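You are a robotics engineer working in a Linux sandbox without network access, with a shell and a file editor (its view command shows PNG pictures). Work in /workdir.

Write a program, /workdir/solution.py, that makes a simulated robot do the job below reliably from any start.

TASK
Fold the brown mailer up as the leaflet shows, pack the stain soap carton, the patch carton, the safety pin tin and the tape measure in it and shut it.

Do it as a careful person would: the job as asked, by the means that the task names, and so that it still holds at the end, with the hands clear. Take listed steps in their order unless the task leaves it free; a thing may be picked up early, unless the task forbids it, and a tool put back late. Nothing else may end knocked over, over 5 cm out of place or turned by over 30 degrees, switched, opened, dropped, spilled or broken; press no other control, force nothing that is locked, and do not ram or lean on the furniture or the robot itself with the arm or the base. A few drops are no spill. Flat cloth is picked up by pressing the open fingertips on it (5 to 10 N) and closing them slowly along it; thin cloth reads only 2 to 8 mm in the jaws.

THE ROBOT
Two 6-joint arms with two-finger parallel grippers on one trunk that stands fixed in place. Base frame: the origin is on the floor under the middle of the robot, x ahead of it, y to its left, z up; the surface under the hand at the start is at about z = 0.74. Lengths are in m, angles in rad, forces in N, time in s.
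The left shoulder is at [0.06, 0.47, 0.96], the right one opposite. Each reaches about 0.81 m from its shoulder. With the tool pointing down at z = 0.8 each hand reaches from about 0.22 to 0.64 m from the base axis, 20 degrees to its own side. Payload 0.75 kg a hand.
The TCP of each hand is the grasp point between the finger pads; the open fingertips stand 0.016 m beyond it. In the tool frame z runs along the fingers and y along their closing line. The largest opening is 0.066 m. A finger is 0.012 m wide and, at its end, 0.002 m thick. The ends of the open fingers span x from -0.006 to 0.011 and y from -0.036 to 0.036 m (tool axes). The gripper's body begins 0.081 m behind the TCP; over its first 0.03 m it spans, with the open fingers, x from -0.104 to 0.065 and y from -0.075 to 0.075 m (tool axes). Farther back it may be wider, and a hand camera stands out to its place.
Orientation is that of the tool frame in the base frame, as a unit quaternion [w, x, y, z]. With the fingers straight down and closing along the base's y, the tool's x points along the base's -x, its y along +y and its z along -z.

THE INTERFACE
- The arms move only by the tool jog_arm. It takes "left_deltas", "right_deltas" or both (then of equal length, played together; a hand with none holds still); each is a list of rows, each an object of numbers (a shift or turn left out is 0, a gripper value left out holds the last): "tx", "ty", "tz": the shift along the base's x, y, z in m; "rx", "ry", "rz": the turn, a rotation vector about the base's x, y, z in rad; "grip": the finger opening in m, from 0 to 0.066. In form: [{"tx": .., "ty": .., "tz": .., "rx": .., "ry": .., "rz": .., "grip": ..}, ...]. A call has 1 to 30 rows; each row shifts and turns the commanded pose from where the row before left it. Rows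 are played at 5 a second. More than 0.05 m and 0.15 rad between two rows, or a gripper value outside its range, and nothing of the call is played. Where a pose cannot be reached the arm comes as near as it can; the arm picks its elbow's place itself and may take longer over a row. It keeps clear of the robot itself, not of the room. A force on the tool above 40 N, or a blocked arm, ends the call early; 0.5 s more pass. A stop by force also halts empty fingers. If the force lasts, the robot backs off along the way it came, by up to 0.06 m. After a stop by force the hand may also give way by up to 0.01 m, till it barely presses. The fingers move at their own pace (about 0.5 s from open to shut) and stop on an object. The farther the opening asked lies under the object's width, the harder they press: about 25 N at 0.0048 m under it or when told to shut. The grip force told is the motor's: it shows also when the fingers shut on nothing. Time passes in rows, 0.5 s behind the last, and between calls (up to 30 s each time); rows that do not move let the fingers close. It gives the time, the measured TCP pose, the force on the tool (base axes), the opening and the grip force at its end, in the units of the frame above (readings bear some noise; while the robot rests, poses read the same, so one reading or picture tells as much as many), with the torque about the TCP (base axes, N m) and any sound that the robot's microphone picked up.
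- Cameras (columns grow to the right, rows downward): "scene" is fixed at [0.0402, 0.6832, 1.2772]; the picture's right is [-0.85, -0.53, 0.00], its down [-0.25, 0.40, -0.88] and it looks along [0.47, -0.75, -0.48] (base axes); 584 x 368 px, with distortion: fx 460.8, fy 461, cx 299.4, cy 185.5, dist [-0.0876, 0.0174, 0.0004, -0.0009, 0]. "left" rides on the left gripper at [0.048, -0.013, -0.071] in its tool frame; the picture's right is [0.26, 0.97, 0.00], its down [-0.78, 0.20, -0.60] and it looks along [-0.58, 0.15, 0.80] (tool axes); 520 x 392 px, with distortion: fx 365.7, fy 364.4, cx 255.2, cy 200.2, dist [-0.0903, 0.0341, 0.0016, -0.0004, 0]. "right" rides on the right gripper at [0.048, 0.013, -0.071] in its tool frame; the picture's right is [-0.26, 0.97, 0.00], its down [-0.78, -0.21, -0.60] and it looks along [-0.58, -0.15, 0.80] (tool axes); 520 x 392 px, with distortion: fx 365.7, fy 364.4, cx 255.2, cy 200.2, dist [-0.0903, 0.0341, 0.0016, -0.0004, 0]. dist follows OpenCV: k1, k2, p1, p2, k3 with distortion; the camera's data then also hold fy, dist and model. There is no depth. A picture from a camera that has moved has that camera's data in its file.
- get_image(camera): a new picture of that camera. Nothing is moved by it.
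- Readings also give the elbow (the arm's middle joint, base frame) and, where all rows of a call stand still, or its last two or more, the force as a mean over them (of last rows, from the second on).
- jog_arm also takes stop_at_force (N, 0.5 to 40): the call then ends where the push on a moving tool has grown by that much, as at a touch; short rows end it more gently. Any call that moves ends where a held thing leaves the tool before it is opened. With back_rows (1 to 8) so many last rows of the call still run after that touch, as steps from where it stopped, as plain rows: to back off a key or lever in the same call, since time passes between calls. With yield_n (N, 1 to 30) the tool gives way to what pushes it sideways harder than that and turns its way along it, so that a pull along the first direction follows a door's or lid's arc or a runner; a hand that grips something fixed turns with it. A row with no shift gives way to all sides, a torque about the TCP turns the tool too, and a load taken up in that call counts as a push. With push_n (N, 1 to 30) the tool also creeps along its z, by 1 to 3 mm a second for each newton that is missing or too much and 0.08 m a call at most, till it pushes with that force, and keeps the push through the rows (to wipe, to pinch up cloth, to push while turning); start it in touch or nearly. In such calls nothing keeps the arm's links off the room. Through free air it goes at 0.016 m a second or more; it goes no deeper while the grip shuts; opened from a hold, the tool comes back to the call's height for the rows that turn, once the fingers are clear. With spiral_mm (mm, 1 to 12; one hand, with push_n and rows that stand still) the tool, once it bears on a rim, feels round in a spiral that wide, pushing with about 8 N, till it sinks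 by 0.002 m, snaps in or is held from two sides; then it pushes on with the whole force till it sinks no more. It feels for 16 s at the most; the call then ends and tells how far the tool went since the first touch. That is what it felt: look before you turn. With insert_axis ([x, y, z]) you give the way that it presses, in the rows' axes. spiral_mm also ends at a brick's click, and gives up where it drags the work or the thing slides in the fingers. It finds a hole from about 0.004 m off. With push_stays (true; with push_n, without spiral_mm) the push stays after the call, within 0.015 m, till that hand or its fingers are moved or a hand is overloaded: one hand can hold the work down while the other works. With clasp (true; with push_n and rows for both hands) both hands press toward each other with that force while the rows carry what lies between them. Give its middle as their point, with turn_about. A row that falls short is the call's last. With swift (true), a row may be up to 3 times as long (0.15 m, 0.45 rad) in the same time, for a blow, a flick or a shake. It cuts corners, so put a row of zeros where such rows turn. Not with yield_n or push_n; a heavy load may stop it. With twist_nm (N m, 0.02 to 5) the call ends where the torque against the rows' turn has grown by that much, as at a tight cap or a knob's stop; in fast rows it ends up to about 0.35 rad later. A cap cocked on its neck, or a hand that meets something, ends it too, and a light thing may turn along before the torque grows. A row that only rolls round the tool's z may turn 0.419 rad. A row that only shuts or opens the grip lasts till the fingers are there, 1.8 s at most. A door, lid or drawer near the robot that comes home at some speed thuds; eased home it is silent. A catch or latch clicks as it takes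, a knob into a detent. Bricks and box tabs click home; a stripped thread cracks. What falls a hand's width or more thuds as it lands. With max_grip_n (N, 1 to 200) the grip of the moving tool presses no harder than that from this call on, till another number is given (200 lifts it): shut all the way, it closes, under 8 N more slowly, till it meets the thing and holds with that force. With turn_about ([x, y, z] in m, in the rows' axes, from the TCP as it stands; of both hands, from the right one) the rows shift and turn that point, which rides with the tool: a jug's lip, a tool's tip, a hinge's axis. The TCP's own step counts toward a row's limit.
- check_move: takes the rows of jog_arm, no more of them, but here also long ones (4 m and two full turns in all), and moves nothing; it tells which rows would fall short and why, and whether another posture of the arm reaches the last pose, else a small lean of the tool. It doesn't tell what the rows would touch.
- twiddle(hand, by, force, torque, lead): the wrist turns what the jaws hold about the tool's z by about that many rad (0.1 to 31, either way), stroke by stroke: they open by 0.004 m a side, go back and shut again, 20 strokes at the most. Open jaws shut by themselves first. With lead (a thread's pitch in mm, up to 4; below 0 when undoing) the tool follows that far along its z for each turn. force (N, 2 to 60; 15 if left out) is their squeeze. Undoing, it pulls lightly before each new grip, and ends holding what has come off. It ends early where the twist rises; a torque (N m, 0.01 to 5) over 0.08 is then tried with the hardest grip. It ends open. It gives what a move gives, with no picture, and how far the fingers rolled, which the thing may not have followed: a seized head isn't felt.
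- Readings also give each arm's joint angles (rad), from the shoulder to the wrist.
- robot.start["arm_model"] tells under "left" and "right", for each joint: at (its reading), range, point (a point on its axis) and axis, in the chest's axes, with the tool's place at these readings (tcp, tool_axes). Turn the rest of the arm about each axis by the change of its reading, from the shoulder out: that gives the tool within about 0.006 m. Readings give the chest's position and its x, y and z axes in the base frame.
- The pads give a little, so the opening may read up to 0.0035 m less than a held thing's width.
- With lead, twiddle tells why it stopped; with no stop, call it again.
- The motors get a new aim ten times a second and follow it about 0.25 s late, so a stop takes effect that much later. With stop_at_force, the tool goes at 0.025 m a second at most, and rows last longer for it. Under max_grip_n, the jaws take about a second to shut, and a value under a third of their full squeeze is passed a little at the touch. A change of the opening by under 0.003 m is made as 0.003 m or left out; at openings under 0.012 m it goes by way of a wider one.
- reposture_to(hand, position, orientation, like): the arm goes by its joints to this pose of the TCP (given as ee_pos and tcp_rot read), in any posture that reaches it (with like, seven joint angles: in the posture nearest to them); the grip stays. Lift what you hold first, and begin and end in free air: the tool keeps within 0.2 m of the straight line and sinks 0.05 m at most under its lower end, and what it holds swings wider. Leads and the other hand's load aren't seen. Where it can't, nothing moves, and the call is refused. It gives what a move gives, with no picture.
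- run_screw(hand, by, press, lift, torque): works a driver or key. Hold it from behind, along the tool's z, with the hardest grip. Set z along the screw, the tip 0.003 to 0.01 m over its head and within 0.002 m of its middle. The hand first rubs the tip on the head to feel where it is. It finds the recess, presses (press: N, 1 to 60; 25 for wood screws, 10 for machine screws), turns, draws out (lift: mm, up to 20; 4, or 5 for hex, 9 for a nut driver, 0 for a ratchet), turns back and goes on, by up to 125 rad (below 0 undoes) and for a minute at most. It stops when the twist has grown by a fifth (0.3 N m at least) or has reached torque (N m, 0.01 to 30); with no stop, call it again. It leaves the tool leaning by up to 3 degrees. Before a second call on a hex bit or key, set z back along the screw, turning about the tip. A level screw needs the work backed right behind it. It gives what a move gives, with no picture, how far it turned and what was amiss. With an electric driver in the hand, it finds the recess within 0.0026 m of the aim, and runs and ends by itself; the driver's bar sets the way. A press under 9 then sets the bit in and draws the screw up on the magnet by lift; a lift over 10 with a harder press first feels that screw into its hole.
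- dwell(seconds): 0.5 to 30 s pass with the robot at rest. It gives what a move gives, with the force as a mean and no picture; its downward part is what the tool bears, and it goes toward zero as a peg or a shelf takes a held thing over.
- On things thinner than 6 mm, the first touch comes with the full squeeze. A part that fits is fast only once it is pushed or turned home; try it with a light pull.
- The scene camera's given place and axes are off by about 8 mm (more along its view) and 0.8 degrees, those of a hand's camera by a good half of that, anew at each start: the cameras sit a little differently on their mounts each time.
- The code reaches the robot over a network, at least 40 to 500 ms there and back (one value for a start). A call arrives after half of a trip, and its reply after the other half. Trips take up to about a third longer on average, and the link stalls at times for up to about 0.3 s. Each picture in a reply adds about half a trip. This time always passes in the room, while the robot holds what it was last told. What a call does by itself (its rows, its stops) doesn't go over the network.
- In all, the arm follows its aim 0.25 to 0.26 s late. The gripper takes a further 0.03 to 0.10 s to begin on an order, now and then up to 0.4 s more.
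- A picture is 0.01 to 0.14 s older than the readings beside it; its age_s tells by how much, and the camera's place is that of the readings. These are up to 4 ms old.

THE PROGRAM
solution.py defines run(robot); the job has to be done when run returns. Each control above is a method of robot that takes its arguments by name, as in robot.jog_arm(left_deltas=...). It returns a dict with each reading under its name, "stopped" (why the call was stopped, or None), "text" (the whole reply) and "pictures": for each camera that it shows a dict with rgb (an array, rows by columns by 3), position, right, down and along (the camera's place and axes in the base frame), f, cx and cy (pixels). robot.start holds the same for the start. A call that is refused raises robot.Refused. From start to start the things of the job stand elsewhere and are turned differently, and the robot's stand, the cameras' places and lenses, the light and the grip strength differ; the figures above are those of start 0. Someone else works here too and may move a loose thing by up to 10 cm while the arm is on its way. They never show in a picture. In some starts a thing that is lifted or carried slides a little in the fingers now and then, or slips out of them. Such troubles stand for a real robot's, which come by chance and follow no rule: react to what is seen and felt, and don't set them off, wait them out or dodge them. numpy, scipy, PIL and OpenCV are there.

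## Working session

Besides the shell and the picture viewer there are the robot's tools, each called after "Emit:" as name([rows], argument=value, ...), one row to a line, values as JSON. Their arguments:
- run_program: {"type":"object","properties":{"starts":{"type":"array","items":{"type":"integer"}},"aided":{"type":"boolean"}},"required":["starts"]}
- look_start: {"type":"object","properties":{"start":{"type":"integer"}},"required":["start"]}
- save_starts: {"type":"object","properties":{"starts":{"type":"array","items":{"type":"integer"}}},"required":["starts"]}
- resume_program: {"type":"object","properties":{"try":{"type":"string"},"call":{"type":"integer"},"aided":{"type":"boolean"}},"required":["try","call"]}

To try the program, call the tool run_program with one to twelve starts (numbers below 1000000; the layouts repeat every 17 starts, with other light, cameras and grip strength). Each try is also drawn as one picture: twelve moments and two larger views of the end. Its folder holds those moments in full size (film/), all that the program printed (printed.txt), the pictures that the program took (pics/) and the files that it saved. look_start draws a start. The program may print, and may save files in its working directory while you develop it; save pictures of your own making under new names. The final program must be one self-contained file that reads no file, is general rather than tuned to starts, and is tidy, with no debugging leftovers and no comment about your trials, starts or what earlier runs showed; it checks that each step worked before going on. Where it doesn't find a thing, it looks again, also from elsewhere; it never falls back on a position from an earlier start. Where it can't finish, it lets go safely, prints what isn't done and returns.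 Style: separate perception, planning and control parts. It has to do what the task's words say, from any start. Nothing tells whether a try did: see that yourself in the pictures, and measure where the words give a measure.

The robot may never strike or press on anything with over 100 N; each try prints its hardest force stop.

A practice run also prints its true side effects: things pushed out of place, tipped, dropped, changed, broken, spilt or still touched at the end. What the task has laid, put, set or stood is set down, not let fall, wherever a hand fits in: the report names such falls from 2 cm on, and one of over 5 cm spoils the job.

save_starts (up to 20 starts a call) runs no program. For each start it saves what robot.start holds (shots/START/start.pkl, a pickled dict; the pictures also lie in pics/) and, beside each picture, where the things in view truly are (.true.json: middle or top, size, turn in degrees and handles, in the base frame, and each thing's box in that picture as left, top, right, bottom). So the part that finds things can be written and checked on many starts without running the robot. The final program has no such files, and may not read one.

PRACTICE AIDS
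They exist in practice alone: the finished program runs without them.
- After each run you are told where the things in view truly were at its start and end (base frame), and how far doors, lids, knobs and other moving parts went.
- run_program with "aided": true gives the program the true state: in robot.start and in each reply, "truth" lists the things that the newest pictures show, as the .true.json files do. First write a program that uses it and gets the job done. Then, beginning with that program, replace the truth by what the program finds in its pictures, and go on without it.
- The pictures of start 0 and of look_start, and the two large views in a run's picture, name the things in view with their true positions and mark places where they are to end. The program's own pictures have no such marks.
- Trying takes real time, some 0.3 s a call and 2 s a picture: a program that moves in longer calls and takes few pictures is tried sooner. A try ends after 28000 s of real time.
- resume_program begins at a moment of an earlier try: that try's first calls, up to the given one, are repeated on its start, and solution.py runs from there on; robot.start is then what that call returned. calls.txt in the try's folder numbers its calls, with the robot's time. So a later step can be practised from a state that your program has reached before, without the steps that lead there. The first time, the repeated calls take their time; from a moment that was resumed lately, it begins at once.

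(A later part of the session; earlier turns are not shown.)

```bash
cd /workdir && cat src/e_steps.py
```

```text
from d_skills import *


# =====================================================================================================
# Planning, second part: the steps of the job.
# =====================================================================================================

WING_EDGE = (210, -147)
# For each good: its place in the mailer (u, v), and how far the hand tilts away from a side wall and leans away from the lid.
SLOTS = {"patch carton": (6, 52, -6, 18), "tape measure": (32, -56, 17, 24), "safety pin tin": (-24, -56, 17, 4), "stain soap carton": (4, -5, 0, 8)}


class Job(Skills):
    """Each step can be begun again, with empty hands, from whatever state it was left in."""

    def __init__(self, robot):
        super().__init__(robot)
        self.goods, self.packed, self.carried, self.dropped = {}, {}, None, None
        self.board_edge, self.lane, self.latched = None, None, set()

    # ----- the goods' whereabouts

    def see_goods(self, names, level=BOARD, near=False):
        view = self.eyes.view("left", (1, 0.3))
        found = {name: find_good(view, name, level, near) for name in names}
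        return {name: good for name, good in found.items() if good}

    def search_goods(self, names, middle):
        """Looks from one place after the other, round about a middle, until the named goods are found."""
        missing = set(names)
        for dx, dy in ((0, 0), (0, -110), (90, 70), (-60, 70), (90, -110), (0, 170), (-60, -110), (0, -220)):
            target = np.array([max(middle[0] + dx, 260), middle[1] + dy, TABLE])
            aim = self.viewpoint("left", target + (-70, 0, 355), target, 0)
            if self.hands["left"].reaches(aim):
                self.move({"left": [aim]}, free=["left"])
                found = self.see_goods(missing)
                self.goods |= found
                missing -= set(found)
            if not missing:
                return
        raise Trouble(f"the {' and the '.join(missing)} could not be found")

    def survey(self):
        self.search_goods(GOODS, self.mailer.origin + (70, 350, 0))
        self.board_edge = min(good.place[1] for good in self.goods.values()) - 43
        self.lane = min(-200, self.board_edge - 250)

    # ----- back and front wall

    def wing_pinch(self, back, wing, away=0, grip=None, tilt=0, lid=None, **how):
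        """The right hand's aim with the right wing between its fingers, for given folds of the back wall and
        the wing, and with the base tilted about the front crease."""
        state = self.mailer.but({"back": back, "lid": min(back, 8) if lid is None else lid, "right wing": wing})
        axes, pivot, swing = state.frames()["right wing"][0], state.at(-WALL_U, 0), turn(state.along(0, -tilt * DEG))
        place = pivot + swing @ (state.on("right wing", 210, -129 - away) - pivot)
        return Aim(place, swing @ tool_axes(axes[:, 1], -axes[:, 2]), fingertip(), grip, **how)

    def bring_wing_in_reach(self):
        for _ in range(4):
            if self.hands["right"].stretch(self.pry_aim("right wing", WING_EDGE, -1, 56, -1, 45, 54)) < 588:
                return
            x, y = self.mailer.origin[:2]
            self.drag(70, -10, np.clip(x, 250, 320), max(y - 110, self.lane - 20), -4)

    def take_wing(self):
        def aim(*how, **more):
            folds = self.mailer.folds
            return self.wing_pinch(*((0, 42) if flat else (folds["back"], folds["right wing"])), *how, lid=0 if flat else folds["lid"], **more)
        if self.hands["right"].pinches():
            return
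        flat = self.mailer.folds["back"] < 15
        if flat:
            self.bring_wing_in_reach()
            self.pry("right wing", WING_EDGE, 57)
        self.approach("right", lambda: [self.rise("right", 110), aim(45, 56, by_joints=True)])
        self.move({"right": [aim(16), aim(pace=10), Grip(0)]}, max_grip_n=200)
        self.check_pinch("right")

    def raise_lid(self):
        """With the wing in its fingers, the right hand brings the blank into the lane and lifts the lid."""
        self.take_wing()
        if self.mailer.folds["back"] < 25:
            self.mailer = Mailer(max(self.mailer.origin[0], 295), self.lane, 0, self.mailer.folds)
            self.move({"right": [self.wing_pinch(0, 42)]}, pace=20)
            self.expect({"back": 0, "right wing": 42})
            self.look(6)
            self.hold("left", -10, 60, -70)
            self.move({"right": [self.wing_pinch(*folds) for folds in ((10, 36), (25, 28), (40, 20), (60, 10), (82, 0))]}, pace=30, wait=1)
            self.move({"right": [self.wing_pinch(62, 5), self.wing_pinch(40, 10, lid=3)]}, pace=30)
            self.move({"left": self.unhold_way("left")}, free=["left"])
        self.mailer = Mailer(388, self.lane, 0, self.mailer.folds)
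        self.move({"right": [self.wing_pinch(40, 10, lid=3)]}, pace=20)
        self.expect({"back": 40, "lid": 3, "right wing": 10}, 5)
        self.look(6)
        self.check_pinch("right")

    def crease_front_wall(self):
        """The left hand holds the front wall down, and the right one tilts all the rest."""
        if not self.hands["right"].pinches():
            self.raise_lid()
        self.hold("left", -105, 40, -90, opening=20)
        self.move({"right": [self.wing_pinch(42, 10 - tilt / 5, tilt=tilt, lid=5) for tilt in (10, 20, 30, 40, 52)]}, pace=30, wait=1)
        self.move({"right": [self.wing_pinch(40, 10 - tilt / 5, tilt=tilt, lid=3) for tilt in (40, 26)]}, pace=30)
        self.move({"left": self.unhold_way("left", 90)}, free=["left"])
        self.move({"right": [self.wing_pinch(38, 10 - tilt / 5, tilt=tilt, lid=2) for tilt in (13, 0)]}, pace=30)
        self.expect({"front": 20, "back": 38}, 6)
        self.look(5)
        self.check("front", 10)

    def overfold_back_wall(self):
        """Card springs back, so each wall is first folded far beyond its place."""
        self.take_wing()
        self.hold("left", -30, 160, -90, 45, 36, 90)
        self.move({"right": [self.wing_pinch(back, 10 - (back - 40) / 4.5) for back in np.linspace(50, 150, 8)]}, pace=30, wait=4.6)
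        self.move({"right": [self.wing_pinch(back, -8, lid=lid) for back, lid in ((135, 5), (120, 2), (105, -4), (92, -15))]}, pace=30, wait=0.4)
        self.move({"right": [self.wing_pinch(88, -8, lid=-5), Grip(40), self.wing_pinch(88, -8, 60, lid=-5)]}, pace=30, free=["right"])
        self.move({"left": self.unhold_way("left", 80) + [self.park("left")], "right": [self.over("right", -35, -200, 100)]}, free=HANDS)
        self.expect({"back": 84, "lid": -2, "right wing": 0}, 7)
        self.look(5)
        self.check("back", 72)

    def pry_side_walls(self):
        self.pry("right inner", (-36, -234.2), 63)
        self.move({"right": [self.over("right", -45, -100, 100), self.over("right", -45, 100, 100)]})
        self.pry("left inner", (-36, 234.2), 63)

    def hold_base(self, hand):
        """A hand holds the mailer down between its front and back wall."""
        if hand == "left":
            self.hold("left", 33, 84, -66, 34, 26, 70)
        elif hand not in self.holds:
            self.move({"right": [self.rise("right", 170)]})
            self.hold("right", -16, -40, 90, 0, 36, 130, 0)

    def overfold_front_wall(self):
        def aim(fold, reach, lean, opening, forward=0, up=0, **how):
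            axes = self.tool(lean, 0, 0)
            edge = self.mailer.but({"front": fold}).on("front", -WALL_U - reach, -28, 0)
            return Aim(edge + self.mailer.along(forward, 0, up), axes, fingertip(opening, -1), opening, **how)

        def on_edge(fold, forward, **how):
            return aim(fold, WALL_HEIGHT, 10, 58, forward + 2.5, -15, **how)
        self.move({"right": [self.over("right", -60, -28, 90)]})
        self.approach("right", lambda: [aim(self.mailer.folds["front"], WALL_HEIGHT, 10, 58, -10, 50, by_joints=True)])
        start, push = self.mailer.folds["front"], self.mailer.along(3, 0, 0)
        self.move({"right": [on_edge(start, -9)]}, free=["right"])
        self.hold_base("left")
        self.move({"right": [on_edge(max(fold, start), 1, pace=10, push=push) for fold in (0, 35, 50)] + [on_edge(max(70, start), 1, push=push)]
                   + [aim(fold, 50, 10, opening, push=push) for fold, opening in ((90, 58), (110, 58), (142, 40))]}, pace=16, wait=2.6)
        self.move({"right": [aim(120, 56, 10, 40), aim(100, 62, 10, 40, up=10), aim(90, 62, 10, 40, -10, 35)]}, pace=20, free=["right"])
        self.move({"right": [self.rise("right", 130)]}, free=["right"])
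        self.expect({"front": 76}, 10)
        self.look()
        self.check("front", 62)

    # ----- ears and side walls

    def fold_ears(self, hand):
        s = SIDE[hand]
        self.move({hand: [Aim(self.mailer.at(-30, s * 230, 110), self.tool(40, -s * 90), fingertip(), 0, by_joints=True)]}, free=[hand])
        self.look()
        for wall, end in (("back", 1), ("front", -1)):
            ear = f"{hand} {wall} ear"
            if self.mailer.folds[ear] > 70:
                continue

            def aim(fold, off=0, up=0, force=0, reach=42, **how):
                axes, origin = self.mailer.but({ear: fold}).frames()[ear]
                place = origin + axes @ (end * (WALL_U + 22), s * (EAR_V + reach), -2 - off)
                slew = np.interp(fold, (0, 100, 160), (-6, -6, 16))
                return self.in_reach(hand, (Aim(place + up * UP, self.tool(51 + more / 2, -s * (90 - end * slew - more)), fingertip(), 0,
                                                force * axes[:, 2], **how) for more in range(16)))
            self.move({hand: [aim(0, 20, 6).drawn_back(90), aim(0, 20, 6)]}, free=[hand])
            self.move({hand: [aim(fold, force=1.5) for fold in (0, 20, 40, 60, 75, 90, 110, 125, 140, 160)]}, pace=15, wait=2)
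            self.move({hand: [aim(125, 4), aim(95, 8), aim(90, 30, 25), aim(90, 75, 85)]}, pace=30, free=[hand])
            self.expect({ear: 84})
            self.expect({wall: self.mailer.folds[wall] - 3}, 5)
            self.look()

    def fold_right_ears(self):
        """The right side wall is also creased now, while the left hand has a firm hold on the base."""
        self.hold_base("left")
        self.fold_ears("right")
        self.lift_side_wall("right")
        self.move({"right": [self.under_side_wall("right", 88, 52, 3)]}, wait=1.5)
        self.move({"right": [self.under_side_wall("right", fold, 50, 0) for fold in (70, 50, 36)]
                   + [self.under_side_wall("right", 36, 50, 0).drawn_back(95, False)]}, pace=25, free=["right"])
        self.expect({"right outer": 48})
        self.look()

    def fold_left_ears(self):
        self.hold_base("right")
        self.move({"left": self.unhold_way("left", 90)}, free=["left"])
        self.fold_ears("left")

    def draw_ears(self, depth, last, force):
        """The left fingers lie across the top edges of the left ears, press and close, which draws both walls upright."""
        def aim(opening, w, force=0, **how):
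            return Aim(self.mailer.at(0, EAR_V - depth, w), self.tool(68, -90), (8, 0, 16), opening, -force * UP, **how)
        stroke = [(opening, np.interp(opening, (4, 30, OPEN), (45, 53, 63))) for opening in np.linspace(60, last, round((OPEN - last) / 6))]
        self.move({"left": [aim(OPEN, 85).drawn_back(70 * (self.mailer.local(self.hands["left"].where(fingertip()))[1] > EAR_V)),
                            aim(OPEN, 85), aim(OPEN, 74, pace=15)]}, free=["left"])
        self.move({"left": [aim(OPEN, 64, pace=6), aim(OPEN, 63, force)] + [aim(*stage, force) for stage in stroke]}, wait=1, max_grip_n=200)
        self.holds["left"] = self.mailer.at(0, EAR_V - depth, stroke[-1][1]), self.tool(68, -90)

    def square_walls(self):
        """A long stroke renews the walls' creases, and a short one brings the walls upright and holds them."""
        self.hold_base("right")
        self.draw_ears(38, 12, 14)
        self.let_go_of_ears(0)
        self.draw_ears(28, 46, 15)
        self.move({"right": self.unhold_way("right", 150)}, free=["right"])
        self.expect({"front": 88, "back": 89}, 3)

    def at_side(self, hand, inward, w, lean=0, opening=0, grip=None, finger=1, **how):
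        """An aim at the hand's side wall: the inner (1) or outer (-1) finger's tip, inward of that wall's crease.
        The hand leans away from the lid, and the inner finger keeps off the front wall."""
        s, (u, slant) = SIDE[hand], (-22, 19) if finger == 1 else (-32, 15)
        axes = turn(self.mailer.along(0, -slant * DEG)) @ self.tool(lean, -s * 90, 90)
        return Aim(self.mailer.at(u, s * (OUTER_V - inward), w), axes, fingertip(opening, -s * finger), opening if grip is None else grip, **how)

    def on_inner_wall(self, hand, top, inner, reach, lean, spread, force=0, finger=1):
        """A fingertip on the inner wall. The outer finger pushes with the hand opened by spread; where the inner
        finger pushes, the outer one stays outside the wall by spread."""
        swing = top + inner
        inward = 6.8 * sin(top) + reach * sin(swing) - 2 * cos(swing)
        w = 64.5 + 6.8 * cos(top) + reach * cos(swing) + 2 * sin(swing)
        push = self.mailer.along(0, -SIDE[hand] * force * cos(swing), -force * sin(swing))
        opening = min((inward + 2 + spread) / cos(lean), OPEN) if finger == 1 else spread
        return self.at_side(hand, inward, w, lean, opening, finger=finger, push=push)

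    def under_side_wall(self, hand, fold, lean, force):
        push = self.mailer.along(0, -SIDE[hand] * force * sin(fold), force * cos(fold))
        return self.at_side(hand, -57 * cos(fold) - 2 * sin(fold), 1.5 + 57 * sin(fold) - 2 * cos(fold), lean, OPEN, finger=-1, push=push)

    def scoop_side_wall(self, hand):
        """The outer finger's pad gets under the flap's edge, lifts it, and goes on in under the outer wall."""
        def aim(inward, w, lean, **how):
            return self.at_side(hand, inward, w, lean, OPEN, finger=-1, **how)

        def edge():
            _, v, w = self.mailer.local(self.mailer.on(f"{hand} inner", -32, SIDE[hand] * 234.2, 0))
            return OUTER_V - abs(v), w
        self.approach(hand, lambda: [self.rise(hand, 90), aim(edge()[0] - 8, 3, 36).drawn_back(70)])
        self.move({hand: [aim(edge()[0] - 8, 3, 36)]}, free=[hand])
        touch = edge()[0] + 0.72 * (edge()[1] - 3)
        self.move({hand: [aim(touch + 2, 3, 36, pace=10), aim(touch + 10, 14, 39), aim(touch + 22, 20, 43), aim(-80, 14, 46), aim(-62, 8, 48)]
                   + [self.under_side_wall(hand, *stage) for stage in ((10, 48, 2), (20, 48, 4), (35, 48, 4), (50, 50, 3), (70, 50, 3), (88, 52, 3))]},
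                  pace=14, max_grip_n=200)

    def raise_side_wall(self, hand):
        """Pushes a side wall upright that is half way up already."""
        def before():
            return self.under_side_wall(hand, self.mailer.folds[f"{hand} outer"] - 12, 50, 0)
        self.approach(hand, lambda: [self.rise(hand, 150), before().drawn_back(100)])
< truncated lines 256-382 >
...ve the most room."""
        if good.is_carton:
            return (good.yaw + 90) % 180 - 90
        return max(range(-75, 91, 15), key=lambda yaw: min(12, *self.finger_room(good, yaw)) - abs(yaw) / 30)

    def grasp(self, name, up, grip=None, **how):
        """The left hand's aim at a good. The hand leans as it will in the mailer, but less where the beam is near."""
        good = self.goods[name]
        across = heading(self.grasp_yaw(good) - 90)
        for lean in range(SLOTS[name][3], -24, -4):
            axes = turn(across * lean * DEG) @ tool_axes(-UP, across)
            if off_beam(good.place + 9 * UP + (HAND_CORNERS - fingertip()) @ axes.T) > 8:
                break
        return Aim(good.place + up * UP, axes, fingertip(), grip, **how)

    def still_there(self, name, slack, near=False):
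        """Looks at a good from where the left hand is, and tells whether it lies where it was thought to."""
        before, good = self.goods[name], self.see_goods([name], self.goods[name].place[2], near).get(name)
        if good is None:
            self.move({"left": [self.rise("left", 130)]})
            self.search_goods([name], before.place)
            return False
        good.place[2] = np.clip(good.place[2], TABLE, BOARD)
        self.goods[name] = good
        return np.linalg.norm(good.place[:2] - before.place[:2]) < slack

    def holds_good(self, name):
        return abs(self.hands["left"].opening - GOODS[name][1]) < 6 and self.hands["left"].squeeze > 2

    def take(self, name):
        """Lifts one of the goods. Gives the middle of its underside in the tool's frame."""
        self.move({"left": [self.rise("left", 100), self.beside()]})
        for _ in range(6):
            good = self.goods[name]
            if self.finger_room(good, self.grasp_yaw(good))[0] < -8:
                self.bring_box(self.mailer.origin[0], min(self.mailer.origin[1] - 30, good.place[1] - 185))
            self.move({"left": [self.grasp(name, 80, OPEN, by_joints=True)]}, free=["left"])
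            if not self.still_there(name, 15):
                continue
            self.move({"left": [self.grasp(name, 30)]}, free=["left"])
            if not self.still_there(name, 8, near=True):
                self.move({"left": [self.rise("left", 88)]})
                continue
            self.move({"left": [self.grasp(name, 8, pace=12), self.grasp(name, 8), Grip(0)]}, max_grip_n=7)
            tcp, axes = self.hands["left"].pose()
            if self.holds_good(name):
                self.carried = name
                self.move({"left": [self.grasp(name, 30, pace=15), self.grasp(name, 80), self.beside()]}, free=["left"])
                return (self.goods[name].place - tcp) @ axes
            self.move({"left": [Grip(OPEN), self.grasp(name, 80)]}, free=["left"])
        raise Trouble(f"the {name} could not be picked up")

    def floor_at(self, name, u, v):
        """The height at which a good comes to lie at a place in the mailer: on the floor, or on what is in its way."""
        corners = Good(name, (u, v, 0), 0).corners()
        return max([CARD] + [other.place[2] + other.height for other in self.packed.values() if depth_of_overlap(corners, other.corners()) > 5])

    def put(self, name, foot):
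        """Sets the held thing down in the mailer. Where the hand has to tilt more to reach, it keeps farther from the left wall."""
        (u, v, tilt, lean), width = SLOTS[name], GOODS[name][1]
        floor = self.floor_at(name, u, v)

        def slanted(slant, up, grip, how):
            axes = turn(self.mailer.along(-slant * DEG, 0)) @ turn(self.mailer.along(0, -lean * DEG)) @ self.tool(0, 0, -90)
            place = self.mailer.at(u, min(v, 90 - width / 2 - 52 * np.tan((22 + slant) * DEG)), floor + width / 2 * abs(sin(slant)))
            return Aim(place + self.mailer.along(0, up * sin(slant) / 3, up), axes, foot, grip, **how)

        def aim(up, grip=None, **how):
            return self.in_reach("left", (slanted(slant, up, grip, how) for slant in range(tilt, 40)))
        self.approach("left", lambda: [aim(98 - floor, by_joints=True)])
        if not self.holds_good(name):
            raise Trouble(f"the {name} is no longer in the fingers")
        self.move({"left": [aim(25, pace=25), aim(1, pace=10), aim(1)]}, wait=0.2)
        self.carried, self.goods[name] = None, Good(name, self.mailer.at(u, v, floor), self.mailer.yaw)
        self.move({"left": [Grip(self.hands["left"].opening + 5), aim(25, pace=12), aim(70), aim(98 - floor, OPEN)]}, free=["left"])

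    def put_back(self):
        """What the left hand still carries is set down where it was taken. What it has lost is to be looked for."""
        name, self.carried = self.carried, None
        if name and self.holds_good(name):
            self.move({"left": [self.rise("left", 115), self.beside(), self.grasp(name, 80, by_joints=True), self.grasp(name, 25), self.grasp(name, 9, pace=10)]})
        elif name:
            self.dropped = self.hands["left"].where(fingertip())

    def is_packed(self, name):
        good = self.goods[name]
        u, v, _ = self.mailer.local(good.place)
        if abs(u) < 55 and abs(v) < 85:
            self.packed[name] = Good(name, (u, v, self.floor_at(name, u, v)), good.yaw - self.mailer.yaw)
        return name in self.packed

    def pack(self, name):
        if self.dropped is not None:
            self.search_goods([name], self.dropped)
            self.dropped = None
        if self.is_packed(name):
            return
        foot = self.take(name)
        self.bring_box(346, min(-45, self.board_edge - 112))
        self.put(name, foot)
        self.still_there(name, 15)
        if not self.is_packed(name):
            raise Trouble(f"the {name} is not in the mailer")

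    # ----- shutting

    def lid_at(self, lid, tuck=0):
        return self.mailer.but({"back": 90, "lid": lid, "tuck": tuck})

    def lid_slant(self):
        return self.mailer.folds["lid"] + self.mailer.folds["back"] - 90

    def on_wing(self, hand, lid, wing, grip, lean=22, **how):
        s = SIDE[hand]
        axes, origin = self.mailer.but({"back": np.interp(lid, (5, 20), (86, 90)), "lid": lid, f"{hand} wing": wing}).frames()[f"{hand} wing"]
        return Aim(origin + axes @ (LID_U + 92, s * (WING_V + 33), CARD / 2), axes @ tool_axes((-cos(lean), -s * sin(lean), 0), -s * UP), fingertip(), grip, **how)

    def off_wing(self, hand, axes):
        if self.hands[hand].pinches():
            self.move({hand: [Grip(14), self.on_wing(hand, 44, 91, 14, 18).drawn_back(50, False),
                              Aim(self.mailer.at(-50, 200 * SIDE[hand], 180), axes, fingertip(), 44, by_joints=True)]}, free=[hand])

    def fold_wings(self):
        """Both hands fold the wings in, and lower the lid until the wings are between the side walls."""
        def aim(hand, lid, wing, grip, *lean, **how):
            return self.on_wing(hand, lid, max(wing, self.mailer.folds[f"{hand} wing"]), grip, *lean, **how)
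        self.move({"left": [self.rise("left", 100), self.beside(), self.park("left", 300)], "right": [self.park("right", 300)]}, free=HANDS)
        self.look()
        lid = self.lid_slant() + 4
        self.move({hand: [aim(hand, lid, 0, 40).drawn_back(55), aim(hand, lid, 0, 40, pace=25)] for hand in HANDS}, free=HANDS)
        self.move({hand: [Grip(0)] + [aim(hand, 2, wing, 0) for wing in (15, 35, 55, 75, 96)] for hand in HANDS}, pace=20, twist=0.11, max_grip_n=200)
        self.expect({"lid": 0, "left wing": 95, "right wing": 95}, 4)
        for hand in HANDS:
            self.check_pinch(hand)
        self.look(4)
        self.move({hand: [self.on_wing(hand, lid, wing, 0, lean) for lid, wing, lean in ((12, 96, 22), (25, 94, 22), (44, 91, 18))] for hand in HANDS}, pace=15)
        self.expect({"lid": 39, "left wing": 89, "right wing": 89}, 4)

    def on_tuck(self, lid, tuck, grip, **how):
        axes, origin = self.lid_at(lid, tuck).frames()["tuck"]
        return Aim(origin + axes @ (TUCK_U + 29, -72, CARD / 2), axes @ tool_axes((-cos(76), sin(76), 0), -UP), fingertip(), grip, **how)

    def bend_tuck(self):
        """The right hand takes the tuck by its end, the left one holds the mailer down, and the tuck is turned over."""
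        def aim(**how):
            return self.on_tuck(self.lid_slant(), self.mailer.folds["tuck"], 44, **how)
        self.off_wing("right", self.tool(55, 55))
        self.approach("right", lambda: [aim().drawn_back(60)])
        self.move({"right": [aim().drawn_back(28, False), aim(pace=15), Grip(0)]}, max_grip_n=200)
        self.check_pinch("right")
        self.off_wing("left", self.tool(36, -90, 180))
        self.look()
        self.hold("left", -22, 98, -90, 36, OPEN, closing=180, w=68, force=20)
        stages = (52, 5), (66, 12), (58, 40), (50, 65), (45, 85), (42, 97)
        self.move({"right": [self.on_tuck(lid, tuck, 0) for lid, tuck in stages if tuck > self.mailer.folds["tuck"] - 10]}, pace=15, wait=1.6)
        self.move({"right": [self.on_tuck(42, 75, 0), self.on_tuck(42, 56, 0), Grip(30), self.on_tuck(42, 56, 30).drawn_back(50, False)]}, free=["right"])
        self.expect({"lid": 35, "tuck": 50}, 6)
        self.look()

    def over_lid(self, lean):
        """The right tool's axes for work on the tuck: it closes along u and leans towards the lid's hinge."""
        return turn(self.mailer.along(0, -lean * DEG)) @ self.tool(18, 90, 180)

    def round_tuck(self, lid, tuck, reach, off=0, force=0, **how):
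        """The right hand's front fingertip on the tuck, reach from its crease. The hand leans so that the rear
        fingertip touches the lid once the tuck is folded in far enough."""
        span = 56
        axes = self.over_lid(lid - 88 + np.arcsin((reach + 2) * sin(max(tuck, 112)) / span) / DEG)
        touch = self.lid_at(lid, tuck).on("tuck", TUCK_U + reach, -5, 0)
        return Aim(touch - off * axes[:, 2], axes, fingertip(span, 1), span, -force * UP, **how)

    def tuck_in(self):
        """One fingertip folds the tuck under while the other lowers the lid, and goes on to press it home."""
        self.approach("right", lambda: [self.rise("right", 245), self.round_tuck(self.lid_slant(), self.mailer.folds["tuck"], 40, 62, by_joints=True)])
        lid, tuck = self.lid_slant(), self.mailer.folds["tuck"]
        self.move({"right": [self.round_tuck(lid, tuck, 40, 10)]}, free=["right"])
        self.move({"right": [self.round_tuck(lid, fold, 40, force=2) for fold in (tuck, 70, 85, 100, 117)]}, pace=12)
        self.move({"right": [self.round_tuck(*stage, force=2) for stage in ((50, 119, 40), (60, 119, 40), (66, 116, 40), (72, 112, 38))]}, pace=11, twist=0.08)
        self.expect({"lid": 69, "tuck": 116}, 5)
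        self.look()
        axes, origin = self.lid_at(70).frames()["lid"]
        reach = ((self.hands["right"].where(fingertip(56, -1)) - origin) @ axes)[0]

        def on_lid(lid, lean, force, opening=OPEN, up=0, **how):
            return Aim(self.lid_at(lid).on("lid", reach, -5, 0) + up * UP, self.over_lid(lean), fingertip(opening, -1), opening, -force * UP, **how)
        self.move({"right": [on_lid(72, 22, 3, 61), on_lid(74, 16, 4), on_lid(77, 2, 5), on_lid(83, -5, 6), on_lid(90, -6, 8), on_lid(90, -4, 16)]}, pace=8, twist=0.08, wait=1)
        self.move({"right": [on_lid(90, -4, 0), on_lid(90, -4, 0, up=10, pace=5), on_lid(90, -4, 0, up=60)]}, free=["right"])
        self.move({"left": self.unhold_way("left") + [self.park("left", 300)]}, free=["left"])
        self.expect({"back": 89, "lid": 87, "tuck": 91}, 3)

    def press_shut(self):
        """Both right fingertips press the lid home, just behind its front edge."""
        def aim(w, force=0, **how):
            return Aim(self.mailer.at(-50, 0, w), self.tool(10, 90, 90), fingertip(), OPEN, -force * UP, **how)
        self.approach("right", lambda: [aim(125, by_joints=True)])
        self.move({"right": [aim(85, pace=20), aim(72, 4, pace=5), aim(66, 10, pace=3), aim(66, 22)]}, wait=1.2)
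        self.move({"right": [aim(66), aim(76, pace=5), aim(125)]}, free=["right"])
        self.move({"right": [self.park("right", 300)]}, free=["right"])
        self.expect({"lid": 88}, 6)
        self.look()
        self.check("lid", 175 - self.mailer.folds["back"])

    def shut(self):
        folds = self.mailer.folds
        if self.lid_slant() < 74 or folds["tuck"] < 80:
            if self.lid_slant() < 26 or min(folds["left wing"], folds["right wing"]) < 75:
                self.fold_wings()
            self.bend_tuck()
            self.tuck_in()
        self.press_shut()

    # ----- the whole job

    def steps(self):
        """What is to be done, the method that does it, and the creases that it works on."""
        lid = "back", "lid", "right wing"
        return [("find the flat mailer", self.calibrate, ()),
                ("find the goods", self.survey, ()),
                ("raise the lid", self.raise_lid, lid),
                ("crease the front wall", self.crease_front_wall, ("front", *lid)),
                ("fold up the back wall", self.overfold_back_wall, lid),
                ("lift the side flaps", self.pry_side_walls, ("right inner", "left inner")),
                ("fold up the front wall", self.overfold_front_wall, ("front",)),
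                ("fold in the right ears", self.fold_right_ears, ("right front ear", "right back ear", "right outer")),
                ("fold in the left ears", self.fold_left_ears, ("left front ear", "left back ear")),
                ("roll over the right wall", self.close_right_side, ("right outer", "right inner")),
                ("roll over the left wall", self.close_left_side, ("left outer", "left inner")),
                *[(f"pack the {name}", functools.partial(self.pack, name), ()) for name in SLOTS],
                ("shut the mailer", self.shut, ("lid", "tuck", "left wing", "right wing"))]

    def stand_clear(self):
        with contextlib.suppress(Trouble):
            self.put_back()
        self.let_go()

    def attempt(self, what, step, creases, tries=4):
        """Does a step. After trouble the hands stand clear, the mailer is looked at afresh, and the step is begun again."""
        self.at_work = creases
        for count in range(tries):
            try:
                if count:
                    self.look(10, lost=True)
                step()
                return True
            except Trouble as trouble:
                print(f"Trying to {what}: {trouble}")
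                self.stand_clear()
        return False

    def work(self):
        steps = self.steps()
        while steps and self.attempt(*steps[0]):
            del steps[0]
        print("Not done: " + ", ".join(what for what, _, _ in steps) + "." if steps else "The mailer is folded, packed and shut.")


def run(robot):
    job = Job(robot)
    try:
        job.work()
    except robot.Refused as refusal:
        print(f"Not done: the robot refused a call ({refusal}).")
        job.stand_clear()
```

```bash
cd /workdir && sed -n 250,386p src/e_steps.py
```

```text
    def raise_side_wall(self, hand):
        """Pushes a side wall upright that is half way up already."""
        def before():
            return self.under_side_wall(hand, self.mailer.folds[f"{hand} outer"] - 12, 50, 0)
        self.approach(hand, lambda: [self.rise(hand, 150), before().drawn_back(100)])
        self.move({hand: [before()]}, free=[hand])
        self.move({hand: [self.under_side_wall(hand, *stage) for stage in ((self.mailer.folds[f"{hand} outer"], 50, 0), (70, 50, 2), (88, 52, 3))]}, pace=12)

    def lift_side_wall(self, hand):
        (self.scoop_side_wall if self.mailer.folds[f"{hand} outer"] < 25 else self.raise_side_wall)(hand)
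        self.expect({f"{hand} outer": 85, f"{hand} front ear": 89, f"{hand} back ear": 89}, 5)
        self.expect({f"{hand} top": 3, f"{hand} inner": self.mailer.folds[f"{hand} inner"]}, 4)
        self.look()

    def get_behind_flap(self, hand):
        """The outer fingertip pushes the flap's edge inward, so that the inner finger can come down outside it."""
        for swing in (28, 40, 52):
            way = [self.at_side(hand, -6, 74, 60, OPEN, finger=-1), self.at_side(hand, -3, 94, 68, OPEN, finger=-1),
                   self.on_inner_wall(hand, 3, 20, 26, 70, OPEN, 2, -1), self.on_inner_wall(hand, 8, swing, 26, 72, OPEN, 2.5, -1)]
            way += [self.on_inner_wall(hand, 8, swing, 26, 72, opening, 2.5, -1) for opening in (50, 34, 18, 0)]
            self.move({hand: way + [Grip(0)]}, pace=20)
            if not self.hands[hand].pinches():
                return
            self.move({hand: [Grip(OPEN)]})
        raise Trouble(f"the {hand} flap stays between the fingers")

    def roll_side_wall(self, hand):
        """The inner fingertip pushes close to the creases, so that the wall's top strip folds first, and then turns
        the inner wall down. The outer finger stays behind the wall."""
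        def aim(*where, **how):
            return self.at_side(hand, *where, **how)

        top_strip = (0, 25, 14, 44, 16, 1.5), (12, 27, 14, 42, 14, 4), (25, 28, 14, 39, 12, 4), (45, 30, 14, 35, 8, 4), (65, 32, 14, 28, 5, 4), (85, 35, 15, 20, 3, 4)
        inner_wall = (85, 50, 25, 14, 2, 3), (85, 62, 36, 7, 2, 3), (85, 70, 46, 2, 2, 3)
        self.get_behind_flap(hand)
        self.move({hand: [aim(-8, 94, 60), aim(-24, 86, 50), aim(-10, 85, 46)]}, pace=20)
        self.expect({f"{hand} outer": 80, f"{hand} inner": max(self.mailer.folds[f"{hand} inner"], 22)})
        self.look()
        self.move({hand: [self.on_inner_wall(hand, *stage) for stage in top_strip]}, pace=20, wait=1)
        self.move({hand: [self.on_inner_wall(hand, *stage) for stage in inner_wall] + [aim(30, 10, 0, 33, pace=6, push=-2 * UP)]}, pace=10, twist=0.1, wait=0.2)
        self.expect({f"{hand} outer": 89, f"{hand} top": 94, f"{hand} inner": 62}, 3)
        self.look()
        self.latch_side_wall(hand)

    def latch_side_wall(self, hand):
        """A low pinch draws the inner wall's foot over the floor to its slots. Lighter fingers that slide down pull the tabs in."""
        def pinch(w, force=0, **how):
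            return self.at_side(hand, 8.3, w, 0, 10, 0, push=-force * UP, **how)

        heard = self.move({hand: [self.at_side(hand, opening - 1.5, w, -2, opening) for opening, w in ((27, 11), (22, 12), (17, 13), (13, 14))]
                           + [pinch(14), Grip(0)]}, max_grip_n=200)
        self.expect({f"{hand} outer": 89.6, f"{hand} top": 72, f"{hand} inner": 108, "front": 89, "back": 89}, 1)
        self.look()
        for attempt, (grip, force) in enumerate(((8, 19), (8, 19), (11, 25), (14, 30))):
            if attempt and "click" not in heard:
                heard += self.move({hand: [self.at_side(hand, 13, 10, 0, 16), self.at_side(hand, 13, 20, 0, 16, pace=6), pinch(20), Grip(0)]}, max_grip_n=200)
            if "click" not in heard:
                heard += self.move({hand: [pinch(14), pinch(13, force - 3), pinch(7, force, pace=3)]}, max_grip_n=grip)
                heard += self.move({hand: [pinch(10)]})
        if "click" not in heard:
            raise Trouble(f"the {hand} wall's tabs did not click")
        self.latched.add(hand)
        self.expect({f"{hand} top": 81, f"{hand} inner": 99}, 0.5)

    def let_go_of_ears(self, away):
        place, axes = self.holds.pop("left")
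        place = place + self.mailer.along(0, -6)
        self.move({"left": [Aim(place, axes, (8, 0, 16), push=-8 * UP, pace=5), Aim(place + 14 * UP, axes, (8, 0, 16), pace=7),
                            Aim(np.r_[place[:2], TABLE + 90], axes, (8, 0, 16)).drawn_back(away, False)]}, free=["left"])

    def slide_to(self, x, y, others=lambda: {}):
        """The right hand, pinching its side wall, slides the mailer to a new place."""
        self.take_wall()
        self.mailer = Mailer(x, y, 0, self.mailer.folds)
        self.move({"right": [self.at_side("right", 8.3, 12, 0, 10, 0)]} | others(), pace=20, max_grip_n=200)
        self.look(4)

    def take_wall(self):
        if self.hands["right"].pinches():
            return
        self.approach("right", lambda: [self.at_side("right", 15, 95, 0, 24, by_joints=True)])
        self.move({"right": [self.at_side("right", 15, 85, 0, 24), self.at_side("right", 15, 14, 0, 24, pace=25)]}, free=["right"])
        self.move({"right": [self.at_side("right", 8.3, 13, 0, 10, 0), Grip(0)]}, max_grip_n=200)
        self.check_pinch("right")

    def let_go_of_wall(self, hand):
        self.move({hand: [Grip(24), self.at_side(hand, 15, 40, 0, 24), self.at_side(hand, 15, 100, 0, 24)]}, free=[hand])

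    def close_right_side(self):
        if "right" not in self.latched:
            self.square_walls()
            self.lift_side_wall("right")
            self.roll_side_wall("right")
            self.let_go_of_ears(75)

    def close_left_side(self):
        """The wall is scooped up clear of the goods' board, and rolled over where the left hand reaches well."""
        place = 375, min(-145, self.board_edge - 130)
        if "left" in self.latched:
            return
        if self.mailer.folds["left outer"] < 25:
            self.slide_to(self.mailer.origin[0] - 10, min(self.lane, self.board_edge - 266))
            self.lift_side_wall("left")
            self.slide_to(*place, lambda: {"left": [self.under_side_wall("left", 88, 52, 3)]})
        else:
            self.slide_to(*place)
            self.lift_side_wall("left")
        self.roll_side_wall("left")
        self.let_go_of_wall("left")
        self.let_go_of_wall("right")

    # ----- packing

    def beside(self):
        return Aim(self.mailer.at(-40, 215, 120), self.tool(10, 0, -90), fingertip(), by_joints=True)

    def bring_box(self, x, y):
        if np.linalg.norm(self.mailer.origin[:2] - (x, y)) > 15:
            self.slide_to(x, y)
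            self.let_go_of_wall("right")
            self.move({"right": [self.park("right", 330)]}, free=["right"])

    def finger_room(self, good, yaw):
        """How far the open fingers at a good keep from the mailer and from the other goods."""
        def room(corners, reach):
            return min(distance_to(corners, good.place + side * reach * heading(yaw + 90)) for side in (-1, 1))
        others = [other.corners() for name, other in self.goods.items() if name != good.name and name not in self.packed]
        box = np.array([self.mailer.at(*corner) for corner in block((-68, 68), (-105, 105), (0,))])
        return room(box, 37) - 20, min([room(other, 37) for other in others] + [np.inf])

    def grasp_yaw(self, good):
        """A carton is taken across its width, a round thing where the fingers have the most room."""
        if good.is_carton:
            return (good.yaw + 90) % 180 - 90
        return max(range(-75, 91, 15), key=lambda yaw: min(12, *self.finger_room(good, yaw)) - abs(yaw) / 30)
```

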